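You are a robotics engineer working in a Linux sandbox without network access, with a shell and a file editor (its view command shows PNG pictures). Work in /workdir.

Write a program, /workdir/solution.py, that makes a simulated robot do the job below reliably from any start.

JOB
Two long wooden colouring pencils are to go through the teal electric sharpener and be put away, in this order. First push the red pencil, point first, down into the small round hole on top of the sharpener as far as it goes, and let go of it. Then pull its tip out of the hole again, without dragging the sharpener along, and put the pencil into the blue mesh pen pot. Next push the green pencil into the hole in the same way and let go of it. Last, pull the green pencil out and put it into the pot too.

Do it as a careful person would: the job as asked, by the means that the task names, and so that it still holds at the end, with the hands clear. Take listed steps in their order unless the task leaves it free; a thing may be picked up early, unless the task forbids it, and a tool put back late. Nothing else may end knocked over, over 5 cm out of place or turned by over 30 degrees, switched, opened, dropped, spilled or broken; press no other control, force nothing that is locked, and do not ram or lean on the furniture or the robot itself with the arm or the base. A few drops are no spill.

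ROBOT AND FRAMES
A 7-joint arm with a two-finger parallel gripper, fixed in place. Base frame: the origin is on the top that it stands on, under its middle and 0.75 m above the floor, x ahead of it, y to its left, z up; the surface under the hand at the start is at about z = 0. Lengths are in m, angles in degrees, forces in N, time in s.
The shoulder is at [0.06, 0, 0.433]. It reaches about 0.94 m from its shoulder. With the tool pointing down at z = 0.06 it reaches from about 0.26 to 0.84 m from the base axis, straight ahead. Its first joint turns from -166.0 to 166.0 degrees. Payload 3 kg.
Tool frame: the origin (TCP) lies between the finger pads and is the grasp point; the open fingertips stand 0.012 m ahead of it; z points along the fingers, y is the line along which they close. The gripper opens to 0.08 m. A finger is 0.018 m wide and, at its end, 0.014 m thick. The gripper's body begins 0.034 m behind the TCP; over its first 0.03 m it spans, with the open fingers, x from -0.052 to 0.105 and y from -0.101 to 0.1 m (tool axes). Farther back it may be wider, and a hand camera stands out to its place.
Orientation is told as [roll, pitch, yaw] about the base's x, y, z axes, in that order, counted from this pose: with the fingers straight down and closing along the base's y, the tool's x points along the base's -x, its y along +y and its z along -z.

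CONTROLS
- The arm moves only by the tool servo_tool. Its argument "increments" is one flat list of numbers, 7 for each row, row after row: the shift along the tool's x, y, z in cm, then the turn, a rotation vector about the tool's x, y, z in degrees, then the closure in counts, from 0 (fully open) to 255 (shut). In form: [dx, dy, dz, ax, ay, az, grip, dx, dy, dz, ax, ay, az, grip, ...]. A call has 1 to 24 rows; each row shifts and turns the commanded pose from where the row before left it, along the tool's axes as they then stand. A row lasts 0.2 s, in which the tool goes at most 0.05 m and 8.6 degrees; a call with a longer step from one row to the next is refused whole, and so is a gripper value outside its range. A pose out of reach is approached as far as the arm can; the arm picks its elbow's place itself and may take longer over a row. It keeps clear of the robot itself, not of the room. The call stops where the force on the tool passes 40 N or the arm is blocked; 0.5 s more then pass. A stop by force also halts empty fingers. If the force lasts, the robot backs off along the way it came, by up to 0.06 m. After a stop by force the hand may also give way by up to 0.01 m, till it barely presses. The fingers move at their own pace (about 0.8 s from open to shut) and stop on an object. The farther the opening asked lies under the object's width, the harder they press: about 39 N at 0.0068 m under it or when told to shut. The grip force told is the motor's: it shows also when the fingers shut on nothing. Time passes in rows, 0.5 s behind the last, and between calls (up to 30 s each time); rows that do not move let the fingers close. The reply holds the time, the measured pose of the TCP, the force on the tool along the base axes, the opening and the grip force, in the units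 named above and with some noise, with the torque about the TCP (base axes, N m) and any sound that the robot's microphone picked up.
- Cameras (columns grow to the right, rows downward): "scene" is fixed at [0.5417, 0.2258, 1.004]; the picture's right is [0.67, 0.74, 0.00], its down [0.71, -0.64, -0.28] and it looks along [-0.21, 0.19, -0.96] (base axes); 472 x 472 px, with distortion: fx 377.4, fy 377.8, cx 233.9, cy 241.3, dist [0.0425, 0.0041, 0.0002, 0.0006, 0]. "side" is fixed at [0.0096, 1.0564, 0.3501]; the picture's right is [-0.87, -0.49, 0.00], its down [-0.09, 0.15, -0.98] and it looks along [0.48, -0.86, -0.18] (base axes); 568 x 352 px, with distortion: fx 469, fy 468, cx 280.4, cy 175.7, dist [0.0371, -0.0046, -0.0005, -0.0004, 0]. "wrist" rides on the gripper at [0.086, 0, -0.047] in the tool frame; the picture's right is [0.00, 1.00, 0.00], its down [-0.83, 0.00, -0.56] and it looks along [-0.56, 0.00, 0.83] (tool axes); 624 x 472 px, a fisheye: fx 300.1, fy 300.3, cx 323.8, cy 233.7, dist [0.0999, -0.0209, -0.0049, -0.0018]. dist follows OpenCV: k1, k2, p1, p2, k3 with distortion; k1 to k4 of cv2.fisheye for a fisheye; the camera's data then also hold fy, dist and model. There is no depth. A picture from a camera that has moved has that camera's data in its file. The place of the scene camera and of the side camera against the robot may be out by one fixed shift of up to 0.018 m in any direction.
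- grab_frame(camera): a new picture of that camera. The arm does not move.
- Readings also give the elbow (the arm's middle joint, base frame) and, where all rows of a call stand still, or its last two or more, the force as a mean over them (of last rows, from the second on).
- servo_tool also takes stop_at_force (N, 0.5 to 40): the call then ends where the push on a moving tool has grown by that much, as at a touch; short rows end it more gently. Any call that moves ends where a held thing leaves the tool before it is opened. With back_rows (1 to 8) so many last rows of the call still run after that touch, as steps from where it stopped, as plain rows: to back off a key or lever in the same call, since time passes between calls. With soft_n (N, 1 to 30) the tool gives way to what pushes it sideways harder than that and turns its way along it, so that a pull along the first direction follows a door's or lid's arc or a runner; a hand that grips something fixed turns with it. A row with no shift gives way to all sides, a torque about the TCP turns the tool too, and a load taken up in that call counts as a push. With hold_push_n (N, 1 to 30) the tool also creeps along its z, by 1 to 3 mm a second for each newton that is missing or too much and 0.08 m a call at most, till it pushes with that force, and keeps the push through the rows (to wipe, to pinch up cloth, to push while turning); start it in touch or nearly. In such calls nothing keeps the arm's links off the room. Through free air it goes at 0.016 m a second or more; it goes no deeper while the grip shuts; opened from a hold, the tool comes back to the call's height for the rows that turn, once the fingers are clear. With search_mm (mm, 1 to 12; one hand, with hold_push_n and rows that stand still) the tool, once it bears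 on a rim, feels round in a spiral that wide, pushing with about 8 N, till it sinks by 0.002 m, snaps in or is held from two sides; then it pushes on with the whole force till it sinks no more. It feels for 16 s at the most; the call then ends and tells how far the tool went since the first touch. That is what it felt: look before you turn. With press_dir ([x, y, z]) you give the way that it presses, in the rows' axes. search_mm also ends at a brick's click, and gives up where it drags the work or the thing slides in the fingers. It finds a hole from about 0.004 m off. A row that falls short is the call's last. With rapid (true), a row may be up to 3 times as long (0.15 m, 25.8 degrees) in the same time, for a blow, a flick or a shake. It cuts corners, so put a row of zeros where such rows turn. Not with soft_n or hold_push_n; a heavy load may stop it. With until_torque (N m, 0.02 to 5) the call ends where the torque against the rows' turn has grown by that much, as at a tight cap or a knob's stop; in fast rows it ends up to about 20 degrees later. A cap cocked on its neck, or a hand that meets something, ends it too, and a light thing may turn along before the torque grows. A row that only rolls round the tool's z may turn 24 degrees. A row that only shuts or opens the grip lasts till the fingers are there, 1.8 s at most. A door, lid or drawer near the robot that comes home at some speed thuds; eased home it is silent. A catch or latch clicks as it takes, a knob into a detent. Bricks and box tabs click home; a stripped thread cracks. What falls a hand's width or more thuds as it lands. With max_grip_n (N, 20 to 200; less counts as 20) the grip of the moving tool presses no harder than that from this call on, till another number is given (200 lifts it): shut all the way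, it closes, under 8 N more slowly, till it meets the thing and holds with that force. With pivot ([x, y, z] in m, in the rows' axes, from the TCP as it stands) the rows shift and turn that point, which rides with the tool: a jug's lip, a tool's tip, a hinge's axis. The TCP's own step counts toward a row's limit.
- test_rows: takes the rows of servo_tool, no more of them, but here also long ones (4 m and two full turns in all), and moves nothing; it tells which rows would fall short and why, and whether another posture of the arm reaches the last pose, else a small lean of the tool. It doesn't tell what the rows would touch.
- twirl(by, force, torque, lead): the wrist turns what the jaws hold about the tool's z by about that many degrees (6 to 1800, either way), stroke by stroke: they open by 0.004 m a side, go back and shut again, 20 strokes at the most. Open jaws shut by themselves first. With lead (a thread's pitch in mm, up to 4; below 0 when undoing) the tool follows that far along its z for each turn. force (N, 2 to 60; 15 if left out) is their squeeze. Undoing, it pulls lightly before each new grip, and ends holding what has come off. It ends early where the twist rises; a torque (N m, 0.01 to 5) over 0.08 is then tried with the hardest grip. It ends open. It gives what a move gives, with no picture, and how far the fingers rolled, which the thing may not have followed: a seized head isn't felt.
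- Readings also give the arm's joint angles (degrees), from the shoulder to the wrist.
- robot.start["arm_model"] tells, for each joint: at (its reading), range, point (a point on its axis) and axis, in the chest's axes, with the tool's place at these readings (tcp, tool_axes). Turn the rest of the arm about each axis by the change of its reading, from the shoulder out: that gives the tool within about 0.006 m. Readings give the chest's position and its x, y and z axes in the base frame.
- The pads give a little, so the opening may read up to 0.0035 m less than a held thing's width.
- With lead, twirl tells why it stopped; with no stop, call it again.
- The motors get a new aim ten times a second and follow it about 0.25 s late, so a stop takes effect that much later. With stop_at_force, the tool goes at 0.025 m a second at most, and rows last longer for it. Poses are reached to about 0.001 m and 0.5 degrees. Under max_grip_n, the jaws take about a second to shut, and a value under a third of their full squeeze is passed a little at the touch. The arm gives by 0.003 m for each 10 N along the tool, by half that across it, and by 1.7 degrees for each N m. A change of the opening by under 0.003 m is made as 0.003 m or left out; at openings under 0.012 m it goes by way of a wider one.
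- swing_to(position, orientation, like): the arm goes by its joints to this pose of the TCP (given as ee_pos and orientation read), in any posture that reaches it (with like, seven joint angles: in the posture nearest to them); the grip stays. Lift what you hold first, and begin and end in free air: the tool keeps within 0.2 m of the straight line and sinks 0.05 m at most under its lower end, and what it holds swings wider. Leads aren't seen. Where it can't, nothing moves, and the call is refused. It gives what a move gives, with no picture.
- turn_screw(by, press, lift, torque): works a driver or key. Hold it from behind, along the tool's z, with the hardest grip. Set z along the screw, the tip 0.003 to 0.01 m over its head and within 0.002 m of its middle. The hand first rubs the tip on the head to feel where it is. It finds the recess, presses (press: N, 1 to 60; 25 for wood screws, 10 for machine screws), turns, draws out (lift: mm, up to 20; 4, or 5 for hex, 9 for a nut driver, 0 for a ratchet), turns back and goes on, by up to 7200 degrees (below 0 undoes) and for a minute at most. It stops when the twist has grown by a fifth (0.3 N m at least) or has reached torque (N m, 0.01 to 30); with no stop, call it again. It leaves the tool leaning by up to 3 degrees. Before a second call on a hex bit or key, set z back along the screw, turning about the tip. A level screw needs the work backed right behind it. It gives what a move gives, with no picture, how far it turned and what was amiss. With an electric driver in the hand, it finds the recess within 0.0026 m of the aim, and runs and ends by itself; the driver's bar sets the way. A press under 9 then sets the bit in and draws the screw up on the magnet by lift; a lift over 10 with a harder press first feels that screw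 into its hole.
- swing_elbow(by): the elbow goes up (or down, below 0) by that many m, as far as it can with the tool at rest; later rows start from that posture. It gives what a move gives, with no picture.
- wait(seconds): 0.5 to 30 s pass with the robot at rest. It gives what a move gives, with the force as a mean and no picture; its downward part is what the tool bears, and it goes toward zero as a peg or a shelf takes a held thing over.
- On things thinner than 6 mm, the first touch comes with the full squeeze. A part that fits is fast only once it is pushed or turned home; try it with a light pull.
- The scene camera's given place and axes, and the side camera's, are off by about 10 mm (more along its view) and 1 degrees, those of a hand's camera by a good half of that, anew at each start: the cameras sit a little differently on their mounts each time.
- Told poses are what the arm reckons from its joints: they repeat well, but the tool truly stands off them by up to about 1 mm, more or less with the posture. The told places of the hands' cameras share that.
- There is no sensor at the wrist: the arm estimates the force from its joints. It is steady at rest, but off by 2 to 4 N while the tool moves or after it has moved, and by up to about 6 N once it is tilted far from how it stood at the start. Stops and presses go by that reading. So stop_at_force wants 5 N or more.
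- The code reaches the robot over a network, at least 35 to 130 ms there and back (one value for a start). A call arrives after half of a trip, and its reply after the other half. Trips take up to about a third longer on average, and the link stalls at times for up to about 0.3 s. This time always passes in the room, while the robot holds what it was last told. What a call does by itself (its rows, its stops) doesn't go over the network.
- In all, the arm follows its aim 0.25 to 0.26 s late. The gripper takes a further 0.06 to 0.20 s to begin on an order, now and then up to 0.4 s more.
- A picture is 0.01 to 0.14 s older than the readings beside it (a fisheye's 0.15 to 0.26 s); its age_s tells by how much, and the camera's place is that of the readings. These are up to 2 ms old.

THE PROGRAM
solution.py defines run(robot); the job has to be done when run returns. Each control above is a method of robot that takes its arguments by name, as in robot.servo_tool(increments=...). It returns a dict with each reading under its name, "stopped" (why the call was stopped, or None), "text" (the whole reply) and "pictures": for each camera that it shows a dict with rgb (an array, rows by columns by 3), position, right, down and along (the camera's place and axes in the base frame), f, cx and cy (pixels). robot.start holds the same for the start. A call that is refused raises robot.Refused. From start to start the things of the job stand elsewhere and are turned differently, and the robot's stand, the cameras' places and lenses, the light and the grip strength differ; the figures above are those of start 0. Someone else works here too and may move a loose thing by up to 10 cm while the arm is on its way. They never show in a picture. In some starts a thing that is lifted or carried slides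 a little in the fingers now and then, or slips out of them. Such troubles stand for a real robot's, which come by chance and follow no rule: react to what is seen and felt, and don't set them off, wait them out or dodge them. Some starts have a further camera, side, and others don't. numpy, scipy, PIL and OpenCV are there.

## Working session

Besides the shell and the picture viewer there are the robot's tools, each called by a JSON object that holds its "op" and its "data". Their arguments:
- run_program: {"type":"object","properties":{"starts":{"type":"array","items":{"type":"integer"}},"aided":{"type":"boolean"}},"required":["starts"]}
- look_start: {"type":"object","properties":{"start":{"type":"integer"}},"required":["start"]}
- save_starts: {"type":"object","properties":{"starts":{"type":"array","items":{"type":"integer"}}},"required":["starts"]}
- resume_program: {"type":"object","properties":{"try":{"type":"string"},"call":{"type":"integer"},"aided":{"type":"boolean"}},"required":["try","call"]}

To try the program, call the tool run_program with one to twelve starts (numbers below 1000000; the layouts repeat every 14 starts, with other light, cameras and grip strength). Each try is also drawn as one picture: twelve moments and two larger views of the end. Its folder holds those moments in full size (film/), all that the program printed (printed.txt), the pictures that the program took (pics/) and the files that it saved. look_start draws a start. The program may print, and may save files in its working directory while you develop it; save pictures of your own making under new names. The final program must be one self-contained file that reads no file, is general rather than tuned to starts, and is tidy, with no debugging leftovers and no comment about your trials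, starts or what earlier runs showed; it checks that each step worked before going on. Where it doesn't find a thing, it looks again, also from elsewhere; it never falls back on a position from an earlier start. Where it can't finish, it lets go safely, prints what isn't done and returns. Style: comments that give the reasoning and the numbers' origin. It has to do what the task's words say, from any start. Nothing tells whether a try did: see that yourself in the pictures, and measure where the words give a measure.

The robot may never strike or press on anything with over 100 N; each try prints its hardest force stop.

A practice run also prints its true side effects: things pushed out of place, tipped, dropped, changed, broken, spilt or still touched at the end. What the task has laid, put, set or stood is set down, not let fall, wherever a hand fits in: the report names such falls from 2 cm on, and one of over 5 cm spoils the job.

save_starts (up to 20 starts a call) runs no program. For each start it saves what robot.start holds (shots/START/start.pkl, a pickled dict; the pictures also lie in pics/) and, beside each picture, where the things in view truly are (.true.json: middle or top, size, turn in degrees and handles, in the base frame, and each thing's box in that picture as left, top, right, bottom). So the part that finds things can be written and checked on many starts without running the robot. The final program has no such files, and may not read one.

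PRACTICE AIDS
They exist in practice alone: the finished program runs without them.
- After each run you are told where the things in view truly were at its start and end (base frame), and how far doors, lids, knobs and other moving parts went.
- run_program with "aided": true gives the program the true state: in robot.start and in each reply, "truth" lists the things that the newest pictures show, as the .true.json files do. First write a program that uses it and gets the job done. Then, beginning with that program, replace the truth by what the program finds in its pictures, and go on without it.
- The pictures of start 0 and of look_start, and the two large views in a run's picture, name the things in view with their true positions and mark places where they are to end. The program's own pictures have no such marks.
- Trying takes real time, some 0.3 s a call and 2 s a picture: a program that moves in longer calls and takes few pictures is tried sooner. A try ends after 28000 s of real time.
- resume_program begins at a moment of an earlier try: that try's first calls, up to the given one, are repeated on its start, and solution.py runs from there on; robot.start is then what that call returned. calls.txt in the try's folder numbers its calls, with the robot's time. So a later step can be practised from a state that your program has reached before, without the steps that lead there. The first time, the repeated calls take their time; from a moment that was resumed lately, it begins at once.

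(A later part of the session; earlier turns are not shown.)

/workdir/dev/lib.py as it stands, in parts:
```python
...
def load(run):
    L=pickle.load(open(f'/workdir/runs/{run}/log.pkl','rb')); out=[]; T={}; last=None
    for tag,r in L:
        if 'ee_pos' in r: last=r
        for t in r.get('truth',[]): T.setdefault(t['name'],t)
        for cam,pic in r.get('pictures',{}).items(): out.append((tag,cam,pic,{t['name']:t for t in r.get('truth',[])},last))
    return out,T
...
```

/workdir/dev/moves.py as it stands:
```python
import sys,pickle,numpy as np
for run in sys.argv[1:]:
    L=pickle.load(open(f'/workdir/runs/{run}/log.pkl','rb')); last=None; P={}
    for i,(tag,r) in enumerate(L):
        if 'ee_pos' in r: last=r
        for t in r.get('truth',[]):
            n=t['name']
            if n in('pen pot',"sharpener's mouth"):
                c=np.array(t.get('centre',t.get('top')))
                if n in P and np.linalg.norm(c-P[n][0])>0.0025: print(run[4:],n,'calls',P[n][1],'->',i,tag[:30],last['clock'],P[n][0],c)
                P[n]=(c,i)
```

```bash
cd /workdir/dev && python3 moves.py 017_start5 | cut -c1-250 | head -20; grep -v "^    > \(share\|mount\)" ../runs/017_start5/out.txt | cut -c1-130 | grep -A50 "FAULT" | grep -v "survey:"; python3 - <<'E'
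from lib import *
rows=[]
for s in (1,2):
    P,T=load(f'017_start{s}'); W=[p[2]['rgb'][...,::-1] for p in P if p[1]=='wrist'][-6:-3]
    rows.append(np.hstack([cv2.resize(w,None,fx=.85,fy=.85,interpolation=cv2.INTER_AREA) for w in W]))
cv2.imwrite('s.png',np.vstack(rows))
E
```

```text
start5 pen pot calls 127 -> 128 pick_up:servo_tool 214.8 [0.486 0.533 0.049] [0.55  0.51  0.049]
FAULT after look_ahead 2
  106 put_away:servo_tool 174.6 [0.4682, 0.3822, 0.3501] [-0.1, 54.0, -73.9] F [-1.3, -1.8, -0.6] w 0.0161  ['heard: thud, thud']
  107 put_away:servo_tool 176.1 [0.4682, 0.3823, 0.3501] [-0.1, 54.0, -73.9] F [-1.6, -1.6, -0.6] w 0.0  
red pencil: the pencil slipped out of the fingers
    > find_mouth  [0.575  0.1738 0.118 ] 0.2s
    > find_pot  [0.4862 0.533  0.    ] 0.2s
    > find_potted ['red'] None 0.2s
    > find_potted ['green'] None 0.1s
    > find_standing ['red'] None 0.0s
    > measure_lying ['red'] P(464.4 397.0 3.7 | -0.273 0.962 0.000) 0.0s
    > follow_lying ['red'] P(463.9 396.8 3.7 | -0.274 0.962 0.000) 0.0s
    > follow_lying ['red'] P(464.2 396.9 3.7 | -0.272 0.962 0.000) 0.0s
    > find_lying ['red'] P(464.4 397.0 3.7 | -0.273 0.962 0.000) 1.6s
    > choose  (0.030,-1) 0.1s
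  120 pick_up:swing_to 201.2 [0.4288, 0.5239, 0.3502] [-0.3, 34.1, 105.6] F [0.2, -0.1, 1.9] w 0.0801  
  121 pick_up:servo_tool 202.8 [0.4279, 0.5231, 0.2303] [0.2, 34.0, 105.8] F [-0.3, 1.4, 2.5] w 0.0801  
    > measure_lying ['red'] P(464.0 396.1 3.7 | -0.272 0.962 0.000) 0.0s
    > find_mouth  None 0.0s
    > find_pot  [0.4858 0.5329 0.    ] 0.0s
    > choose  (0.030,-1) 0.0s
  124 pick_up:servo_tool 206.7 [0.4573, 0.423, 0.1798] [-0.2, -12.1, 105.8] F [1.8, -0.2, 1.1] w 0.0801  
    > follow_lying ['red'] P(463.8 396.0 3.7 | -0.272 0.962 0.000) 0.0s
    > find_mouth  None 0.0s
    > find_pot  [0.4864 0.531  0.    ] 0.0s
  127 pick_up:servo_tool 209.8 [0.4569, 0.4231, 0.1793] [-0.1, -12.0, 105.8] F [1.9, 0.8, 1.1] w 0.0263  
  128 pick_up:servo_tool 214.8 [0.4557, 0.4233, 0.07] [-0.1, -12.0, 105.8] F [-0.2, 1.9, -0.7] w 0.0263  
    > follow_lying ['red'] P(464.0 396.1 3.7 | -0.275 0.961 0.000) 0.0s
  131 pick_up/touch_desk:servo_tool 218.9 [0.4563, 0.4226, 0.0183] [0.1, -12.0, 106.3] F [2.1, -0.3, -1.0] w 0.0263  
  132 pick_up/touch_desk:servo_tool 222.2 [0.4565, 0.4231, 0.014] [0.1, -12.0, 106.3] F [0.6, -0.6, 1.0] w 0.0263 stopped in row 1
  133 pick_up:servo_tool 223.8 [0.4565, 0.4231, 0.014] [0.1, -12.0, 106.3] F [1.6, -0.3, 0.8] w 0.006  
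  134 pick_up:servo_tool 225.5 [0.4565, 0.4232, 0.0337] [0.1, -12.0, 106.3] F [0.6, 0.2, 0.4] w 0.006  
    > choose  ([0.3098 0.3433 0.014 ],[[-0.9774  0.0384  0.2077] [ 0.0375  0.9993 -0.008 ] [-0.2079  0.     -0.9781]]) 0.5s
  135 lay_down:servo_tool 228.8 [0.4573, 0.4228, 0.3499] [0.1, -11.9, 106.2] F [1.4, 0.2, -0.8] w 0.006  
  136 lay_down:swing_to 233.0 [0.3101, 0.3431, 0.3498] [0.0, -11.6, -1.9] F [-1.3, 0.6, -0.2] w 0.006  
  137 lay_down:servo_tool 234.6 [0.3102, 0.3435, 0.2006] [0.0, -12.1, -2.5] F [0.5, 0.9, 1.8] w 0.006  
    > find_mouth  None 0.0s
    > find_pot  None 0.0s
  140 lay_down:servo_tool 237.4 [0.3111, 0.3432, 0.0647] [0.0, -12.1, -2.2] F [1.1, 0.1, 1.2] w 0.006  
  141 lay_down/touch_desk:servo_tool 240.1 [0.3085, 0.3434, 0.0178] [-0.1, -12.0, -2.1] F [0.4, 0.9, 1.7] w 0.006  
  142 lay_down/touch_desk:servo_tool 243.1 [0.3101, 0.3438, 0.0138] [-0.1, -12.0, -2.1] F [0.3, -0.9, 2.2] w 0.006 stopped in row 
  143 lay_down:servo_tool 244.7 [0.3089, 0.3438, 0.014] [-0.1, -12.0, -2.1] F [0.6, -1.3, 2.7] w 0.026  
  144 lay_down:servo_tool 245.9 [0.3092, 0.3432, 0.0339] [-0.1, -12.0, -2.1] F [1.5, 0.4, -1.1] w 0.026  
```

View /workdir/dev/s.png

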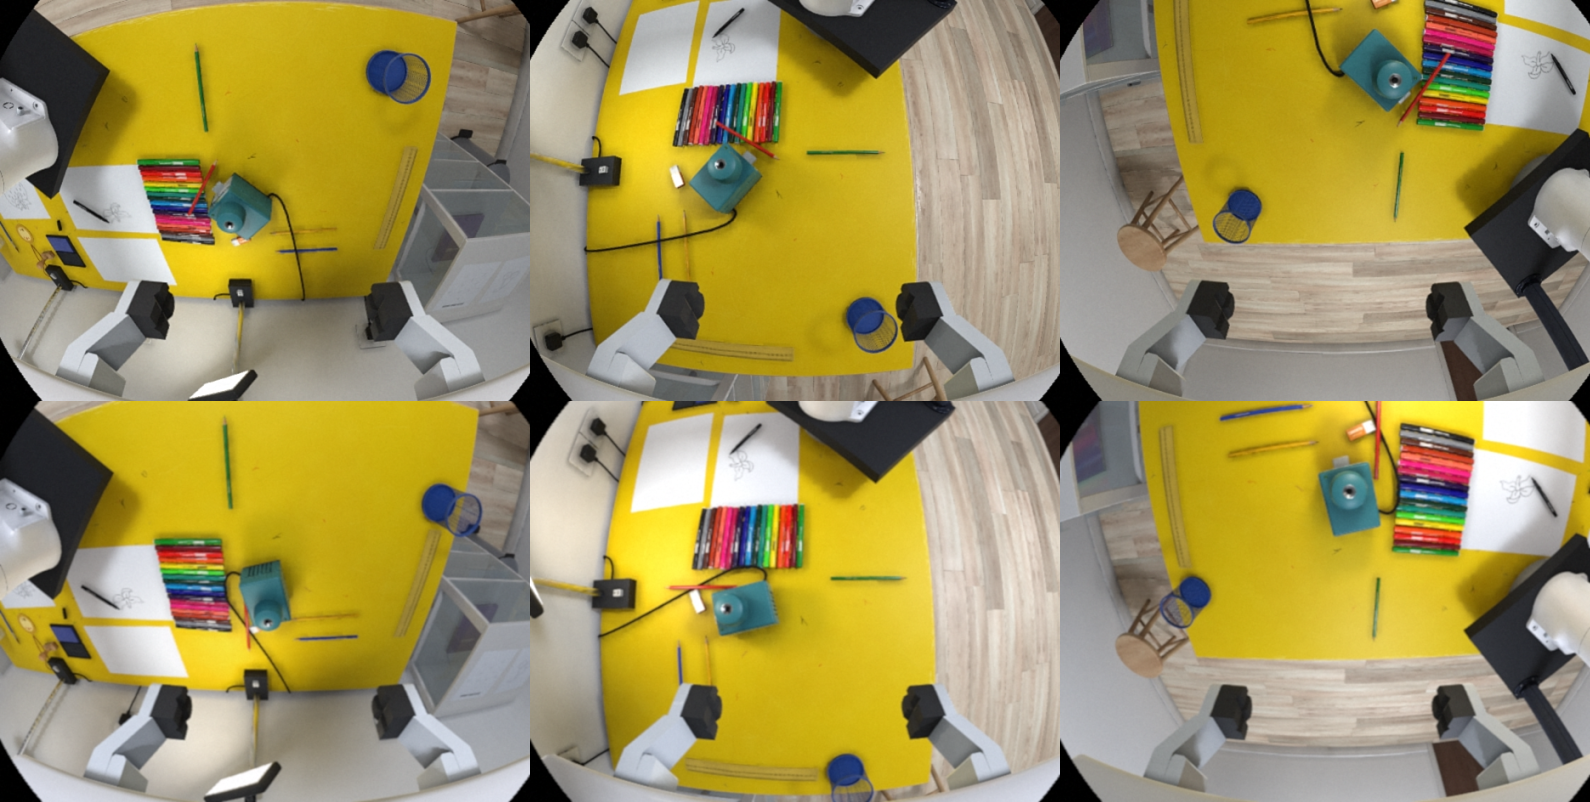

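```bash
cd /workdir && ls && ls src dev && wc -l src/*.py && cat dev/mk.sh && cat src/a_head.py src/b_view.py
```

```text
dev
pics
runs
shots
solution.py
src
start0
dev:
base0.py
crop.py
depth.py
exp1.py
exp2.py
fault.py
faults1.py
held_008_start0.pkl
held_009_start1.pkl
held_009_start2.pkl
held_009_start3.pkl
held_009_start4.pkl
held_009_start5.pkl
held_009_start6.pkl
held_011_start4.pkl
held_011_start5.pkl
ih.sh
lib.py
mk.sh
moves.py
new_held.py
ov.py
pic.py
potv.py
pr.sh
s.png
scene_a.png
scene_b.png
sheet.py
side_a.png
spots.pkl
surveys.py
sv_008_start0.pkl
sv_009_start1.pkl
sv_009_start2.pkl
sv_009_start3.pkl
sv_009_start4.pkl
sv_009_start5.pkl
sv_009_start6.pkl
sv_011_start4.pkl
sv_011_start5.pkl
sv_012_start2.pkl
sv_012_start3.pkl
sv_012_start5.pkl
sv_012_start7.pkl
sv_012_start8.pkl
sv_012_start9.pkl
sv_013_start1.pkl
sv_013_start10.pkl
sv_013_start6.pkl
sv_013_start8.pkl
t.py
t2.py
t3.py
t4.py
t5.py
t6.py
t7.py
t8.py
v0.py
v1.py
wrap.py
wrist_a.png
wrist_b.png
x1.py
x2.py
x3.py

src:
a_head.py
b_view.py
c_find.py
d_held.py
e_arm.py
f_world.py
g_job.py
  116 src/a_head.py
  121 src/b_view.py
  182 src/c_find.py
  112 src/d_held.py
  150 src/e_arm.py
   60 src/f_world.py
  444 src/g_job.py
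 1185 total
#!/bin/bash
cd /workdir; if [ "$1" = final ]; then cat src/[a-z]_*.py > solution.py; else cat src/[a-z]_*.py dev/wrap.py > solution.py; fi; python3 -c "import ast;ast.parse(open('solution.py').read())"; wc -l solution.py
"""Put the red and then the green pencil through the sharpener and into the pen pot.

A pencil is taken from the desk with the fingers pointing down and the hand camera
over its back end.  Turning the hand by a right angle then stands it on its point,
with the camera looking down along it at the hole.  Everything is measured with the
hand camera, whose mount is calibrated on the way.  Lengths are in m, angles in degrees.
"""
from collections import namedtuple
from contextlib import suppress
from itertools import takewhile

import cv2
import numpy as np
from scipy.optimize import least_squares
from scipy.spatial import cKDTree
from scipy.spatial.transform import Rotation

COLOURS = ('red', 'green')      # in the order of the job

# Sizes of the things, measured in pictures and by touch.
PENCIL_R = 0.0037        # hexagon: 7 mm over the flats, 8 mm over the corners
LENGTH = 0.173           # the two pencils are within 2 mm of this
CONE = 0.018             # the unpainted, sharpened end
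PAINTED = LENGTH - CONE
MOUTH_Z = 0.118          # top of the sharpener's dome
FUNNEL_R = 0.0105        # metal funnel that leads into the 10 mm bore
BORE_DEPTH = 0.037
POT_R = 0.04
POT_H = 0.098
POT_FLOOR = 0.004

# The hand is tipped by this much against the pencil.  So the camera sees past the
# fingers to the pencil's point, and the wrist stays high when the pencil is upright.
SLANT = 12
TRAVEL_Z = 0.35          # a hanging pencil then clears one that stands in the pot
SURVEY_Z = 0.45          # above the desk lamp, and the whole desk is in view

# Least contrast at which a thing counts as seen: about half of what it gives in poor light.
SEEN = dict(mouth=0.12, pot=0.18, lying=0.11, paint=0.06, standing=0.13, potted=0.075)

UP = np.array([0.0, 0.0, 1.0])

# A pencil: where its point is, and the unit vector from there to its back end.
Pencil = namedtuple('Pencil', 'tip axis')


class Setback(Exception):
    """A step did not work out; the job goes on from a fresh look."""


# ---------------------------------------------------------------- geometry

def unit(v):
    return v / np.linalg.norm(v, axis=-1, keepdims=True)


def turn(rotvec):
    return Rotation.from_rotvec(rotvec).as_matrix()


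def rotvec_of(R):
    return Rotation.from_matrix(R).as_rotvec()


def level(azimuth):
    """Horizontal unit vector(s) of that azimuth."""
    a = np.radians(azimuth)
    return np.stack([np.cos(a), np.sin(a), 0 * a], -1)


def azimuth_of(v):
    return np.degrees(np.arctan2(v[1], v[0]))


def at_height(p, z):
    return np.array([p[0], p[1], z])


def apart(a, b):
    """Horizontal distance."""
    return np.linalg.norm((a - b)[..., :2], axis=-1)


def attitude(heading, lean):
    """Tool axes: fingers down and x towards `heading`, then the fingers raised by `lean` that way."""
    x = level(heading)
    return np.column_stack([x, np.cross(-UP, x), -UP]) @ turn([0, np.radians(lean), 0])


def turn_onto(a, b):
    """The least rotation that takes unit vector a to b."""
    normal = np.cross(a, b)
    return turn(normal * np.arctan2(np.linalg.norm(normal), a @ b) / (np.linalg.norm(normal) + 1e-12))


def angle_between(a, b):
    return np.degrees(np.arccos(np.clip(a @ b, -1, 1)))


def lattice(*axes):
    """All combinations of the given values, one for each row."""
    return np.stack(np.meshgrid(*axes, indexing='ij'), -1).reshape(-1, len(axes))


def square(centre, half, step, z, azimuth=0.0):
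    """Level grid of points; its rows advance along `azimuth`."""
    s = np.arange(-round(half / step), round(half / step) + 1) * step
    return at_height(centre, z) + s[:, None, None] * level(azimuth) + s[None, :, None] * level(azimuth + 90)


def disc(centre, radius, step=0.001):
    """Points that fill a level disc."""
    points = square(centre, radius, step, centre[2]).reshape(-1, 3)
    return points[apart(points, centre) < radius]


# ---------------------------------------------------------------- cameras

class View:
    """A picture with its camera's model; `mount` corrects the told place (shift, rotation vector)."""

    def __init__(self, picture, mount=None):
        self.rgb = picture['rgb']
        self.told_place = np.array(picture['position'])
        axes = np.column_stack([picture['right'], picture['down'], picture['along']])
        self.told_axes = Rotation.from_matrix(axes).as_matrix()
        self.focal = np.array([picture['f'], picture['fy']])
        self.middle = np.array([picture['cx'], picture['cy']])
        self.fisheye = picture['model'] == 'fisheye'
        self.radial = picture['dist'][:4 if self.fisheye else 2]
        self.mount = np.zeros(6) if mount is None else mount
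        # Colours are taken relative to the brightness, so that shade hardly matters;
        # the added 25 keeps the grain of dark pixels from counting as colour.
        r, g, b = cv2.split(cv2.GaussianBlur(self.rgb.astype(np.float32), (0, 0), 0.7))
        bright = np.maximum(np.maximum(r, g), b) + 25
        self.tints = {name: np.maximum(excess / bright, 0) for name, excess in dict(
            red=r - np.maximum(g, b),
            green=g - np.maximum(r, b),
            blue=b - np.maximum(r, g),
            teal=np.minimum(g, b) - r - np.maximum(b - g, 0),
            yellow=np.minimum(r, g) - b,
            warm=np.maximum(r, g) - b).items()}
        # Bare desk is yellow and as bright as its surroundings, which the thin black cord is not.
        self.tints['desk'] = self.tints['yellow'] * bright / cv2.dilate(bright, np.ones((7, 7)))

    def pose(self, mount=None):
        mount = self.mount if mount is None else mount
        return self.told_place + self.told_axes @ mount[:3], self.told_axes @ turn(mount[3:])

    def _stretch(self, t):
        return 1 + sum(k * t ** (2 * i + 2) for i, k in enumerate(self.radial))

    def pixels(self, points):
        place, axes = self.pose()
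        q = (points - place) @ axes
        off_axis = np.hypot(q[..., 0], q[..., 1]) + 1e-9
        angle = np.arctan2(off_axis, q[..., 2])
        t = np.minimum(angle, 1.3)      # 1.3 rad lies beyond the edge of every picture
        t = t if self.fisheye else np.tan(t)
        return q[..., :2] * (t * self._stretch(t) / off_axis)[..., None] * self.focal + self.middle

    def rays(self, pixels):
        """Directions in the fisheye camera's own axes."""
        m = (pixels - self.middle) / self.focal
        angle = radius = np.linalg.norm(m, axis=-1) + 1e-9
        for _ in range(12):
            angle = radius / self._stretch(angle)
        return np.column_stack([m * (np.sin(angle) / radius)[:, None], np.cos(angle)])

    def sample(self, tint, points):
        """How strongly the picture shows that tint at these points (0 outside it)."""
        uv = self.pixels(points).astype(np.float32)
        flat = np.resize(uv, (uv.size // 2048 + 1, 1024, 2))    # remap wants a picture-shaped map
        values = cv2.remap(self.tints[tint], flat, None, cv2.INTER_LINEAR)
        return values.ravel()[:uv.size // 2].reshape(uv.shape[:-1])

    def blank(self, pencil):
        """Take the colour out where this pencil is, so that what it mirrors misleads nothing."""
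        points = pencil.tip + np.linspace(CONE, LENGTH, 40)[:, None] * pencil.axis
        radii = 1.4 * PENCIL_R * self.focal[0] / np.linalg.norm(points - self.pose()[0], axis=1)
        for tint in self.tints.values():
            for (u, v), radius in zip(self.pixels(points), radii):
                cv2.circle(tint, (round(u), round(v)), round(radius), 0, -1)


class Mount:
    """The hand camera's error on its mount, found from features seen from several tool poses.

    With the right mount the two rays to a feature meet.  The error is some 6 mm and
    0.6 degrees as told; the fit leaves about 1 mm and 0.05 degrees.
    """
    SPREAD = np.array([0.008] * 3 + [0.01] * 3)

    def __init__(self):
        self.error = np.zeros(6)        # shared by all views of the hand camera
        self.views, self.features, self.pairs = [], [], []

    def learn(self, views):
        sift, matcher = cv2.SIFT_create(contrastThreshold=0.015), cv2.BFMatcher()
        for view in views[:8 - len(self.views)]:        # more views than 8 add nothing
            keys, marks = sift.detectAndCompute(cv2.cvtColor(view.rgb, cv2.COLOR_RGB2GRAY), None)
            if len(keys) < 10:
                continue
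            rays = view.rays(np.array([k.pt for k in keys]) - 0.25)    # SIFT's pixel offset
            for j, (old_rays, old_marks) in enumerate(self.features):
                if np.linalg.norm(view.told_place - self.views[j].told_place) < 0.04:
                    continue
                for a, b in matcher.knnMatch(marks, old_marks, k=2):
                    new, old = rays[a.queryIdx], old_rays[a.trainIdx]
                    # What keeps its place in the picture is the hand itself.
                    if a.distance < 0.75 * b.distance and np.linalg.norm(new - old) > 0.02:
                        self.pairs.append((len(self.views), j, *new, *old))
            self.views.append(view)
            self.features.append((rays, marks))
        if len(self.pairs) >= 50:
            self._fit(np.array(self.pairs))

    def _fit(self, pairs):
        i, j = pairs[:, :2].T.astype(int)

        def misses(error):
            """By how many pixels (300 to the radian) the two rays pass each other."""
            places, axes = map(np.array, zip(*[v.pose(error) for v in self.views]))
            a = np.einsum('nij,nj->ni', axes[i], pairs[:, 2:5])
            b = np.einsum('nij,nj->ni', axes[j], pairs[:, 5:8])
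            base = unit(places[i] - places[j])
            lever = np.sqrt(np.sum(np.cross(a, base) ** 2 + np.cross(b, base) ** 2, 1))
            return 300 * np.sum(np.cross(a, b) * base, 1) / lever

        error = self.error.copy()
        for gate, noise in ((15, 3), (4, 1), (1.5, 0.4)):       # false matches drop out step by step
            good = np.abs(misses(error)) < gate
            error = least_squares(lambda e: np.r_[misses(e)[good], 0.4 * e / self.SPREAD], error,
                                  loss='cauchy', f_scale=noise, x_scale=self.SPREAD).x
        self.error[:] = error
```

```bash
cd /workdir && cat src/c_find.py
```

```text
# ---------------------------------------------------------------- finding things

def ring_mean(values, step, inner, outer):
    """For each place of a map, the mean between these two radii round it."""
    n = int(outer / step) + 1
    r = np.hypot(*np.mgrid[-n:n + 1, -n:n + 1]) * step
    kernel = np.clip((outer - r) / step + 0.5, 0, 1) - np.clip((inner - r) / step + 0.5, 0, 1) * (inner > 0)
    return cv2.filter2D(values, -1, kernel / kernel.sum(), borderType=cv2.BORDER_CONSTANT)


def all_round(values, step, radius, hidden):
    """For each place of a map, the least of eight values round it, of which `hidden` may be covered."""
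    smooth = cv2.blur(values, (3, 3))
    shifts = np.rint(radius / step * level(np.arange(0, 360, 45))[:, :2]).astype(int)
    return np.sort([np.roll(smooth, shift, (0, 1)) for shift in shifts], 0)[hidden]


def share(views, tint, points, least):
    """The share of these points at which the pictures show at least that much of the tint."""
    return np.mean([view.sample(tint, points) > least for view in views])


def peak(scores):
    return np.unravel_index(np.argmax(scores), scores.shape)


def find_mouth(views, centre, half, hidden=1):
    """Middle of the funnel's rim, a colourless disc in the teal dome; None if it is not seen."""
    R, step = FUNNEL_R, 0.0015
    points = square(centre, half + 0.02, step, MOUTH_Z)
    scores = np.array([all_round(teal, step, R + 0.004, hidden) - 1.5 * ring_mean(teal, step, 0, R - 0.003)
                       for teal in (view.sample('teal', points) for view in views)]).clip(0)
    best = peak(scores.sum(0))
    seen_in = [view for view, score in zip(views, scores) if score[best] > SEEN['mouth']]
    if not seen_in:
        return None
    step = 0.00025
    points = square(points[best], 0.018, step, MOUTH_Z)
    teal = sum(view.sample('teal', points) for view in seen_in)
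    return points[peak(ring_mean(teal, step, R, R + 0.003) - ring_mean(teal, step, R - 0.003, R))]


def find_pot(views, centre, half):
    """Middle of the pot's foot: a blue disc on the desk with a blue ring above it; or None."""
    R, step = POT_R, 0.002
    points = square(centre, half + 0.06, step, 0)
    total = 0
    for view in views:
        foot, rim = (view.sample('blue', points + z * UP) for z in (0.007, POT_H))
        outside = ring_mean(foot, step, R + 0.003, R + 0.018)
        # Blue all round sets it apart from the blue felt pens, which make a narrow band.
        seen = all_round(foot, step, R - 0.011, 1) - outside > SEEN['pot']
        total = total + seen * (ring_mean(foot, step, 0, R - 0.003) - outside + ring_mean(rim, step, R - 0.003, R + 0.001)
                                - ring_mean(rim, step, R + 0.002, R + 0.007))
    return points[peak(total)] if total.max() > 0 else None


def pot_has_moved(view, pot):
    """From right above, where the fingers hide much of it: blue speaks for a place, bare desk against it."""
    step = 0.002
    points = square(pot, 0.1, step, 0)
    floor, rim = (np.minimum(view.sample('blue', points + z * UP) / 0.3, 1) - (view.sample('yellow', points + z * UP) > 0.45)
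                  for z in (POT_FLOOR, POT_H))
    scores = ring_mean(floor, step, 0, POT_R - 0.002) + 0.5 * ring_mean(rim, step, POT_R - 0.002, POT_R + 0.002)
    return scores[apart(points, pot) < 0.007].max() < 0.7 * scores.clip(0).max() - 0.02


def find_lamp(views, centre):
    """Places (x, y) with something black high over them: it is black in all views that show it."""
    points = centre + lattice(*2 * [np.arange(-0.45, 0.45, 0.01)], np.arange(0.1, 0.3, 0.015))
    votes = []
    for view in views:
        bright = cv2.medianBlur(view.rgb.max(2), 7)        # takes out the cords
        u, v = np.rint(view.pixels(points)).astype(int).T
        # The fingers fill the picture's lowest third, and a fisheye's corners are black.
        shown = (v >= 0) & (v < 0.65 * len(bright)) & (np.hypot(u - view.middle[0], v - view.middle[1]) < 0.95 * view.focal[0])
        black = bright[v * shown, u * shown] < 0.4 * np.median(bright)
        votes.append(shown * np.where(black, 1, -len(views)))
    return points[np.sum(votes, 0) >= 2, :2]


def best_run(profile):
    """First and last index of the stretch with the greatest sum."""
    total = np.r_[0, np.cumsum(profile)]
    last = np.argmax(total - np.minimum.accumulate(total))
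    return np.argmin(total[:last + 1]), last - 1


def spot_lying(view, colour, centre, half):
    """Middle, azimuth and score of the best long, thin line of that colour with desk beside it."""
    step = 0.002
    points = square(centre, 1.42 * half + 0.08, step, PENCIL_R)
    paint, desk = view.sample(colour, points), view.sample('yellow', points)
    n = len(points) // 2
    best = (None, None, 0)
    for azimuth in np.arange(0, 180, 2.5):
        back = cv2.getRotationMatrix2D((n, n), azimuth, 1)
        p, d = (cv2.warpAffine(x, back, x.shape, flags=cv2.INTER_LINEAR | cv2.WARP_INVERSE_MAP)
                for x in (paint, desk))
        # 6 mm off its axis a pencil has ended but a felt pen has not; and the
        # felt pens lie in a row, without bare desk on both sides.
        ridge = np.maximum(p - np.maximum(np.roll(p, 3, 1), np.roll(p, -3, 1)), 0)
        alone = np.clip(np.minimum(np.roll(d, 5, 1), np.roll(d, -5, 1)) / 0.5, 0.3, 1)
        _, score, _, (col, row) = cv2.minMaxLoc(cv2.blur(ridge * alone, (1, int(PAINTED / step))))
        if score > best[2]:
            col, row = np.clip(np.rint(back @ [col, row, 1]).astype(int), 0, 2 * n)
            best = (points[row, col], azimuth, score)
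    return best


def trace_paint(view, colour, middle, azimuth):
    """Middle, azimuth and length of the thin stripe of paint that runs about through `middle`; or None."""
    along, across = np.arange(-0.14, 0.14, 0.0005), np.arange(-0.012, 0.0121, 0.0005)
    for _ in range(3):
        axis, side = level(azimuth), level(azimuth + 90)
        paint = view.sample(colour, middle + along[:, None, None] * axis + across[:, None] * side)
        paint -= np.median(paint[:, np.abs(np.abs(across) - 0.008) < 0.0012])
        profile = cv2.blur(paint, (5, 1))[:, np.abs(across) < 0.007].max(1)
        strength = np.percentile(profile, 75)
        first, last = best_run(profile - 0.45 * strength)
        if strength < SEEN['paint'] or last - first < 100:
            return None
        rows = np.arange(first + 10, last - 10)
        weight = np.maximum(paint[rows] - 0.4 * strength, 0) + 1e-9
        offsets = weight @ across / weight.sum(1)
        slope, shift = least_squares(lambda x: np.polyval(x, along[rows]) - offsets, [0, 0],
                                     loss='soft_l1', f_scale=0.0005).x
        halfway = (along[first] + along[last]) / 2
        middle = middle + halfway * axis + (shift + slope * halfway) * side
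        azimuth = azimuth + np.degrees(slope)
    width = 0.0005 * np.median((paint[rows] > 0.5 * strength).sum(1))
    return (middle, azimuth, along[last] - along[first]) if width < 0.011 else None


def measure_lying(view, colour, middle, azimuth):
    """The pencil whose paint runs about through `middle`; None if no whole pencil is there."""
    stripe = trace_paint(view, colour, middle, azimuth)
    if stripe is None or abs(stripe[2] - PAINTED) > 0.025:
        return None
    middle, azimuth, length = stripe
    ends = view.pixels(middle + np.outer([-1, 1], (length / 2 + 0.013) * level(azimuth)))
    if (ends < 0).any() or (ends > view.rgb.shape[1::-1]).any():
        return None

    def wood(axis):
        """Past one end of the paint, bare wood shows against the desk: that is the point."""
        line = middle - (length / 2 + np.arange(0.004, 0.013, 0.0005))[:, None] * axis
        left, on, right = (view.sample('yellow', line + t * level(azimuth + 90)) for t in (-0.008, 0, 0.008))
        return np.abs(on - (left + right) / 2).mean()

    axis = max(level(azimuth), -level(azimuth), key=wood)
    return Pencil(middle - (CONE + PAINTED / 2) * axis, axis)


def follow_lying(view, colour, pencil):
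    """A known pencil with its line measured anew; None if it has gone.  One end in the picture is enough."""
    known = pencil.tip + (CONE + PAINTED / 2) * pencil.axis
    stripe = trace_paint(view, colour, known, azimuth_of(pencil.axis))
    if stripe is None:
        return None
    middle, azimuth, length = stripe
    axis = level(azimuth)
    shift = (middle - known) @ axis
    if abs(abs(shift) - abs(PAINTED - length) / 2) > 0.015 or angle_between(axis, pencil.axis) > 6:
        return None
    return Pencil(middle - (shift + CONE + PAINTED / 2) * axis, axis)


def find_lying(views, colour, centre, half):
    """The pencil of that colour on the desk, from the view that shows it best; or None.

    A second view has to show it in the same place, which it would not if it stood up from the desk.
    """
    spots = [(*spot_lying(view, colour, centre, half), view) for view in views]
    for middle, azimuth, score, view in sorted(spots, key=lambda spot: -spot[2]):
        pencil = measure_lying(view, colour, middle, azimuth) if score > SEEN['lying'] else None
        others = [follow_lying(other, colour, pencil) for other in views if pencil and other is not view]
        if any(other and apart(other.tip, pencil.tip) < 0.008 for other in others):
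            return pencil
    return None
```

```bash
cd /workdir && cat src/d_held.py src/e_arm.py
```

```text
def stick_out(held):
    """How far the held pencil's point stands out from the middle of the pads."""
    return -held.tip[0] / held.axis[0]


def measure_held(view, colour, tcp, axes, believed):
    """The pencil between the pads, in the tool frame; None if it is not seen there.

    The pads keep it in the tool's x-z plane, and the camera looks along that plane.
    The bearings of the two painted ends tell how it has turned and slid.
    """
    eye = (view.pose()[0] - tcp) @ axes
    bearings = np.radians(np.arange(14, 100, 0.1))      # from the tool's -x towards its z
    rays = np.column_stack([-np.cos(bearings), 0 * bearings, np.sin(bearings)])
    across = np.arange(-0.0088, 0.0089, 0.0004)

    def strip(pencil, tints):
        """For each bearing: the pencil's x, and the tints on and beside it for shifts of up to 3 mm."""
        away = np.array([-pencil.axis[2], 0, pencil.axis[0]])
        reach = np.clip((pencil.tip - eye) @ away / np.maximum(rays @ away, 1e-3), 0.03, np.linalg.norm(pencil.tip - eye))
        line = eye * [1, 0, 1] + reach[:, None] * rays
        points = tcp + (line[:, None] + across[:, None] * [0, 1, 0]) @ axes.T
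        values = np.dstack([view.sample(tint, points) for tint in tints])
        core, flank = (cv2.blur(values, (n, 1)).reshape(values.shape) for n in (11, 3))
        return line[:, 0], core[:, 15:-15], flank[:, 1:-29], flank[:, 29:-1]

    def shape(x):
        """From its slope in the plane, the point's distance from the pads and its depth in them."""
        axis = np.array([np.cos(x[0]), 0, -np.sin(x[0])])
        return Pencil(np.array([0, 0, x[2]]) - x[1] * axis, axis)

    def fit(*ends):
        """The pencil that has its ends at these bearings and is least changed; and the misfit."""
        def misfit(x):
            tip, axis = shape(x)
            rim = 0.0033 * np.array([-axis[2], 0, axis[0]])     # the outline is one edge of each end
            edges = np.array([tip + LENGTH * axis + rim, tip + CONE * axis - rim])[:len(ends)] - eye
            errors = (np.arctan2(edges[:, 2], -edges[:, 0]) - ends) / np.radians([0.4, 0.2])[:len(ends)]
            return np.r_[errors, (x - start) / [0.1, 0.004, 0.0015]]
        result = least_squares(misfit, start, x_scale=[0.1, 0.01, 0.01])
        return shape(result.x), result.cost

    out = stick_out(believed)
    start = np.array([-np.arcsin(believed.axis[2]), out, believed.tip[2] + out * believed.axis[2]])
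    x, core, _, _ = strip(believed, [colour])
    paint, near = core[:, 7, 0], np.flatnonzero(x > 0.004)
    strength = np.percentile(paint[near[:80]], 80)
    if strength < 0.15:
        return None
    back_end = bearings[near[np.argmax(np.cumsum(paint[near] - 0.55 * strength))]]
    rough, _ = fit(back_end)

    # Seen at a grazing angle the far part mirrors the desk.  So any warm colour counts there
    # that is no blend of those on its two sides, unless it is that of the other pencil.
    other, least = ('green', 0.05) if colour == 'red' else ('red', 0.2)
    x, core, left, right = strip(rough, ['warm', other, colour])
    contrast = np.min([np.linalg.norm(core - left - t * (right - left), axis=-1) for t in np.linspace(0, 1, 21)], 0)
    contrast *= (core[..., 0] > 0.12) & (core[..., 1] < least)
    far = np.flatnonzero(x < -0.02)[::-1]
    end = peak(np.cumsum(np.minimum(contrast[far], 0.14) - 0.07, 0))[0] if len(far) else 0
    if end < 20:
        return rough
    pencil, misfit = fit(back_end, bearings[far[end]])
    if misfit > 3:      # clutter behind the far end: the near end alone is good to some 10 mm
        return rough
    # The far end's sideways offset takes up what the calibration has left.
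    profile = contrast[far[end - 19:end - 2]].mean(0)
    weight = np.maximum(profile - 0.7 * profile.max(), 1e-9)
    return Pencil(pencil.tip + [0, weight @ across[15:-15] / weight.sum(), 0], pencil.axis)


def line_scores(views, colour, tips, axes, stations):
    """How much more of the colour lies on each of many lines than 5.5 mm beside it: (views, lines, stations)."""
    points = tips[:, None] + stations[:, None] * axes[:, None]
    scores = []
    for view in views:
        side = unit(np.cross(axes[:, None], points - view.pose()[0]))
        left, a, b, right = (view.sample(colour, points + t * side) for t in (-0.0055, -0.002, 0.002, 0.0055))
        scores.append((a + b - left - right) / 2)
    return np.array(scores)


def best_line(views, colour, tips, axes, stations):
    """The mean of the lines that fit about equally well, and their score in the two best views."""
    scores = np.sort(line_scores(views, colour, tips, axes, stations).mean(2), 0)[-2:]
    both = np.sqrt(scores.clip(0).prod(0))      # what one view alone shows lies behind the line
    weight = np.maximum(both - 0.9 * both.max(), 1e-12)
    return Pencil(weight @ tips / weight.sum(), unit(weight @ axes)), both.max()


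def find_standing(views, colour, mouth):
    """The pencil that stands in the sharpener, or None."""
    # The bore is wider than a pencil, which so leans up to some 9 degrees about the bore's top.
    throat = mouth - 0.012 * UP
    leans = np.arange(-0.22, 0.221, 0.008)
    axes = unit(lattice(leans, leans, [1.0]))
    (_, axis), score = best_line(views, colour, throat + 0 * axes, axes, np.arange(0.04, 0.14, 0.007))
    stations = np.arange(0.04, 0.21, 0.001)
    profile = np.sort(line_scores(views, colour, throat[None], axis[None], stations)[:, 0], 0)[-2:].mean(0)
    top = stations[np.argmax(np.cumsum(profile - 0.5 * score))]
    return Pencil(throat + (top - LENGTH) * axis, axis) if score > SEEN['standing'] else None


def find_potted(views, colour, pot):
    """The pencil that stands in the pot, or None."""
    feet, rests = (disc(at_height(pot, z), POT_R - 0.001, step) for z, step in ((POT_FLOOR, 0.009), (POT_H, 0.004)))
    tips = np.repeat(feet, len(rests), 0)
    axes = unit(np.tile(rests, (len(feet), 1)) - tips)
    pencil, score = best_line(views, colour, tips, axes, np.arange(0.03, 0.17, 0.012))
    return pencil if score > SEEN['potted'] else None


# ---------------------------------------------------------------- the arm

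class Kinematics:
    """The arm's joints, as robot.start describes them."""

    def __init__(self, start):
        model = start['arm_model']
        chest, axes = np.array(start['chest position']), np.array(start['chest axes']).T
        self.readings, self.limits = np.array(model['at']), np.array(model['range'])
        self.points, self.axes = np.array(model['point']) @ axes.T + chest, unit(np.array(model['axis']) @ axes.T)
        self.tcp, self.tool = axes @ model['tcp'] + chest, axes @ np.array(model['tool_axes']).T

    def forward(self, joints):
        """The tool's place and axes, and the Jacobian."""
        R, shift, points, axes = np.eye(3), np.zeros(3), [], []
        for point, axis, step in zip(self.points, self.axes,
                                     turn(self.axes * np.radians(joints - self.readings)[:, None])):
            points.append(R @ point + shift)
            axes.append(R @ axis)
            shift, R = shift + R @ (point - step @ point), R @ step
        tcp = R @ self.tcp + shift
        return tcp, R @ self.tool, np.vstack([np.cross(axes, tcp - points).T, np.transpose(axes)])

    def posture(self, tcp, axes):
        """Joint angles with the elbow up that reach the pose with room to spare; or None."""
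        bearing = azimuth_of(tcp - self.points[1])
        # The hand's heading, counted from the way that the arm points.
        heading = (azimuth_of(np.cross(UP, axes[:, 1])) - bearing + 180) % 360 - 180
        if axes[2, 2] < -0.7:       # fingers down: the last joint alone sets the heading
            joints = np.array([bearing, 35, 0, 115, 0, 30, (45 - heading) % 360 - 225])
        else:                       # fingers level: the wrist is bent to one side
            side = np.sign(heading)
            joints = np.array([bearing - 20 * side, 30, 0, 120, 90 * side, 77, 25 * side])
        low, high = self.limits[:, 0] + [5, 5, 5, 20, 5, 5, 5], self.limits[:, 1] - 5
        weights = np.array([1, 1, 1, 0.3, 0.3, 0.3])     # a radian counts as 0.3 m
        for _ in range(60):
            joints = np.clip(joints, low, high)
            place, tool, jacobian = self.forward(joints)
            error = weights * np.r_[tcp - place, rotvec_of(axes @ tool.T)]
            if np.linalg.norm(error) < 5e-4:
                return joints
            J = weights[:, None] * jacobian
            step = np.degrees(J.T @ np.linalg.solve(J @ J.T + 1e-4 * np.eye(6), error))
            joints = joints + step * min(1, 15 / np.abs(step).max())
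        return None


class Arm:
    """The robot's controls in terms of poses; each move is checked."""
    TOLD_ZERO = np.diag([-1.0, 1.0, -1.0])      # tool axes at orientation [0, 0, 0]

    def __init__(self, robot):
        self.robot, self.kinematics, self.mount = robot, Kinematics(robot.start), Mount()
        self.closure = self.knocks = 0
        self.held = None        # the pencil in the fingers, in the tool frame
        self._read(robot.start)

    def _read(self, reply):
        self.tcp = np.array(reply['ee_pos'])
        self.axes = Rotation.from_euler('xyz', reply['orientation'], degrees=True).as_matrix() @ self.TOLD_ZERO
        self.joints, self.width = np.array(reply['joint angles']), reply['width']
        if self.held and self.width < 0.003:
            self.held = None
            raise Setback('the pencil slipped out of the fingers')
        return reply['stopped']

    def _expect_no_stop(self, stopped):
        if stopped:
            self.knocks += 'force' in stopped
            raise Setback('the arm was stopped: ' + stopped)

    def move(self, tcp, axes=None, step=0.03, guard=None):
        """Go straight, `step` m a row.  With `guard` (N), tell whether a touch ended the move."""
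        shift = tcp - self.tcp
        spin = np.zeros(3) if axes is None else rotvec_of(self.axes.T @ axes)
        n = int(max(np.linalg.norm(shift) / step, np.degrees(np.linalg.norm(spin)) / 6)) + 1
        rows = [[*(100 * shift / n @ self.axes @ turn(spin * k / n)), *np.degrees(spin / n), self.closure]
                for k in range(n)]
        options = dict(stop_at_force=guard) if guard else {}
        for k in range(0, n, 24):
            stopped = self._read(self.robot.servo_tool(increments=np.ravel(rows[k:k + 24]).tolist(), **options))
            if stopped and guard and 'force' in stopped:
                return True
            self._expect_no_stop(stopped)
        if not guard and np.linalg.norm(tcp - self.tcp) > 0.012:
            raise Setback('the arm fell short of its aim')
        return False

    def swing(self, tcp, axes, joints=None, splits=2):
        """Go by the joints.  A swing that is refused as too roundabout is made in two halves."""
        joints = self.kinematics.posture(tcp, axes) if joints is None else joints
        if joints is None:
            raise Setback('a pose is out of reach')
        orientation = Rotation.from_matrix(axes @ self.TOLD_ZERO).as_euler('xyz', degrees=True)
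        try:
            reply = self.robot.swing_to(position=tcp.tolist(), orientation=orientation.tolist(), like=joints.tolist())
        except self.robot.Refused as refusal:
            if not splits:
                raise Setback(f'the arm cannot swing there: {refusal}') from None
            half = (self.joints + joints) / 2
            self.swing((self.tcp + tcp) / 2, self.kinematics.forward(half)[1], half, splits - 1)
            self.swing(tcp, axes, joints, splits - 1)
            return
        self._expect_no_stop(self._read(reply))

    def rise(self):
        """Up to where swings begin and end."""
        if self.tcp[2] < TRAVEL_Z - 0.01:
            self.move(at_height(self.tcp, TRAVEL_Z))

    def travel(self, tcp, axes):
        """Up, over and down to a pose."""
        self.rise()
        self.swing(at_height(tcp, TRAVEL_Z), axes)
        self.move(tcp, axes)

    def set_jaws(self, opening):
        self.closure = round(255 * (1 - opening / 0.08))
        if opening > 0:
            self.held = None
        self._read(self.robot.servo_tool(increments=[0, 0, 0, 0, 0, 0, self.closure] * 3))

    def grip(self, pencil):
        """Shut the fingers on a pencil that lies between them."""
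        self.set_jaws(0)
        if not 0.0045 < self.width < 0.0095:        # a pencil reads 6 to 8 mm
            width = self.width
            self.set_jaws(0.03)
            raise Setback(f'the fingers shut at {1000 * width:.1f} mm, not on one pencil')
        tip, axis = (pencil.tip - self.tcp) @ self.axes, pencil.axis @ self.axes
        self.held = Pencil(tip * [1, 0, 1], unit(axis * [1, 0, 1]))

    def look(self):
        # The picture is up to 0.26 s old, so the arm has to have been still for that long.
        self._read(self.robot.wait(seconds=0.5))
        return View(self.robot.grab_frame(camera='wrist')['pictures']['wrist'], self.mount.error)


def hand_points(tcp, axes, opening):
    """Points that fill the hand and wrist in that pose."""
    tips, roots = opening / 2 + 0.016, opening / 2 + 0.035
    boxes = [((-0.032, 0.032), (-0.101, 0.101), (-0.11, -0.034)),      # the gripper's body
             ((-0.052, 0.105), (-0.025, 0.025), (-0.09, -0.03)),       # camera and connector
             ((-0.05, 0.05), (-0.05, 0.05), (-0.2, -0.11)),            # wrist
             ((-0.01, 0.01), (-roots, roots), (-0.034, -0.012)),       # fingers
             ((-0.01, 0.01), (-tips, tips), (-0.012, 0.012))]
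    points = [lattice(*[np.linspace(a, b, int((b - a) / 0.014) + 2) for a, b in box]) for box in boxes]
    return tcp + np.vstack(points) @ axes.T
```

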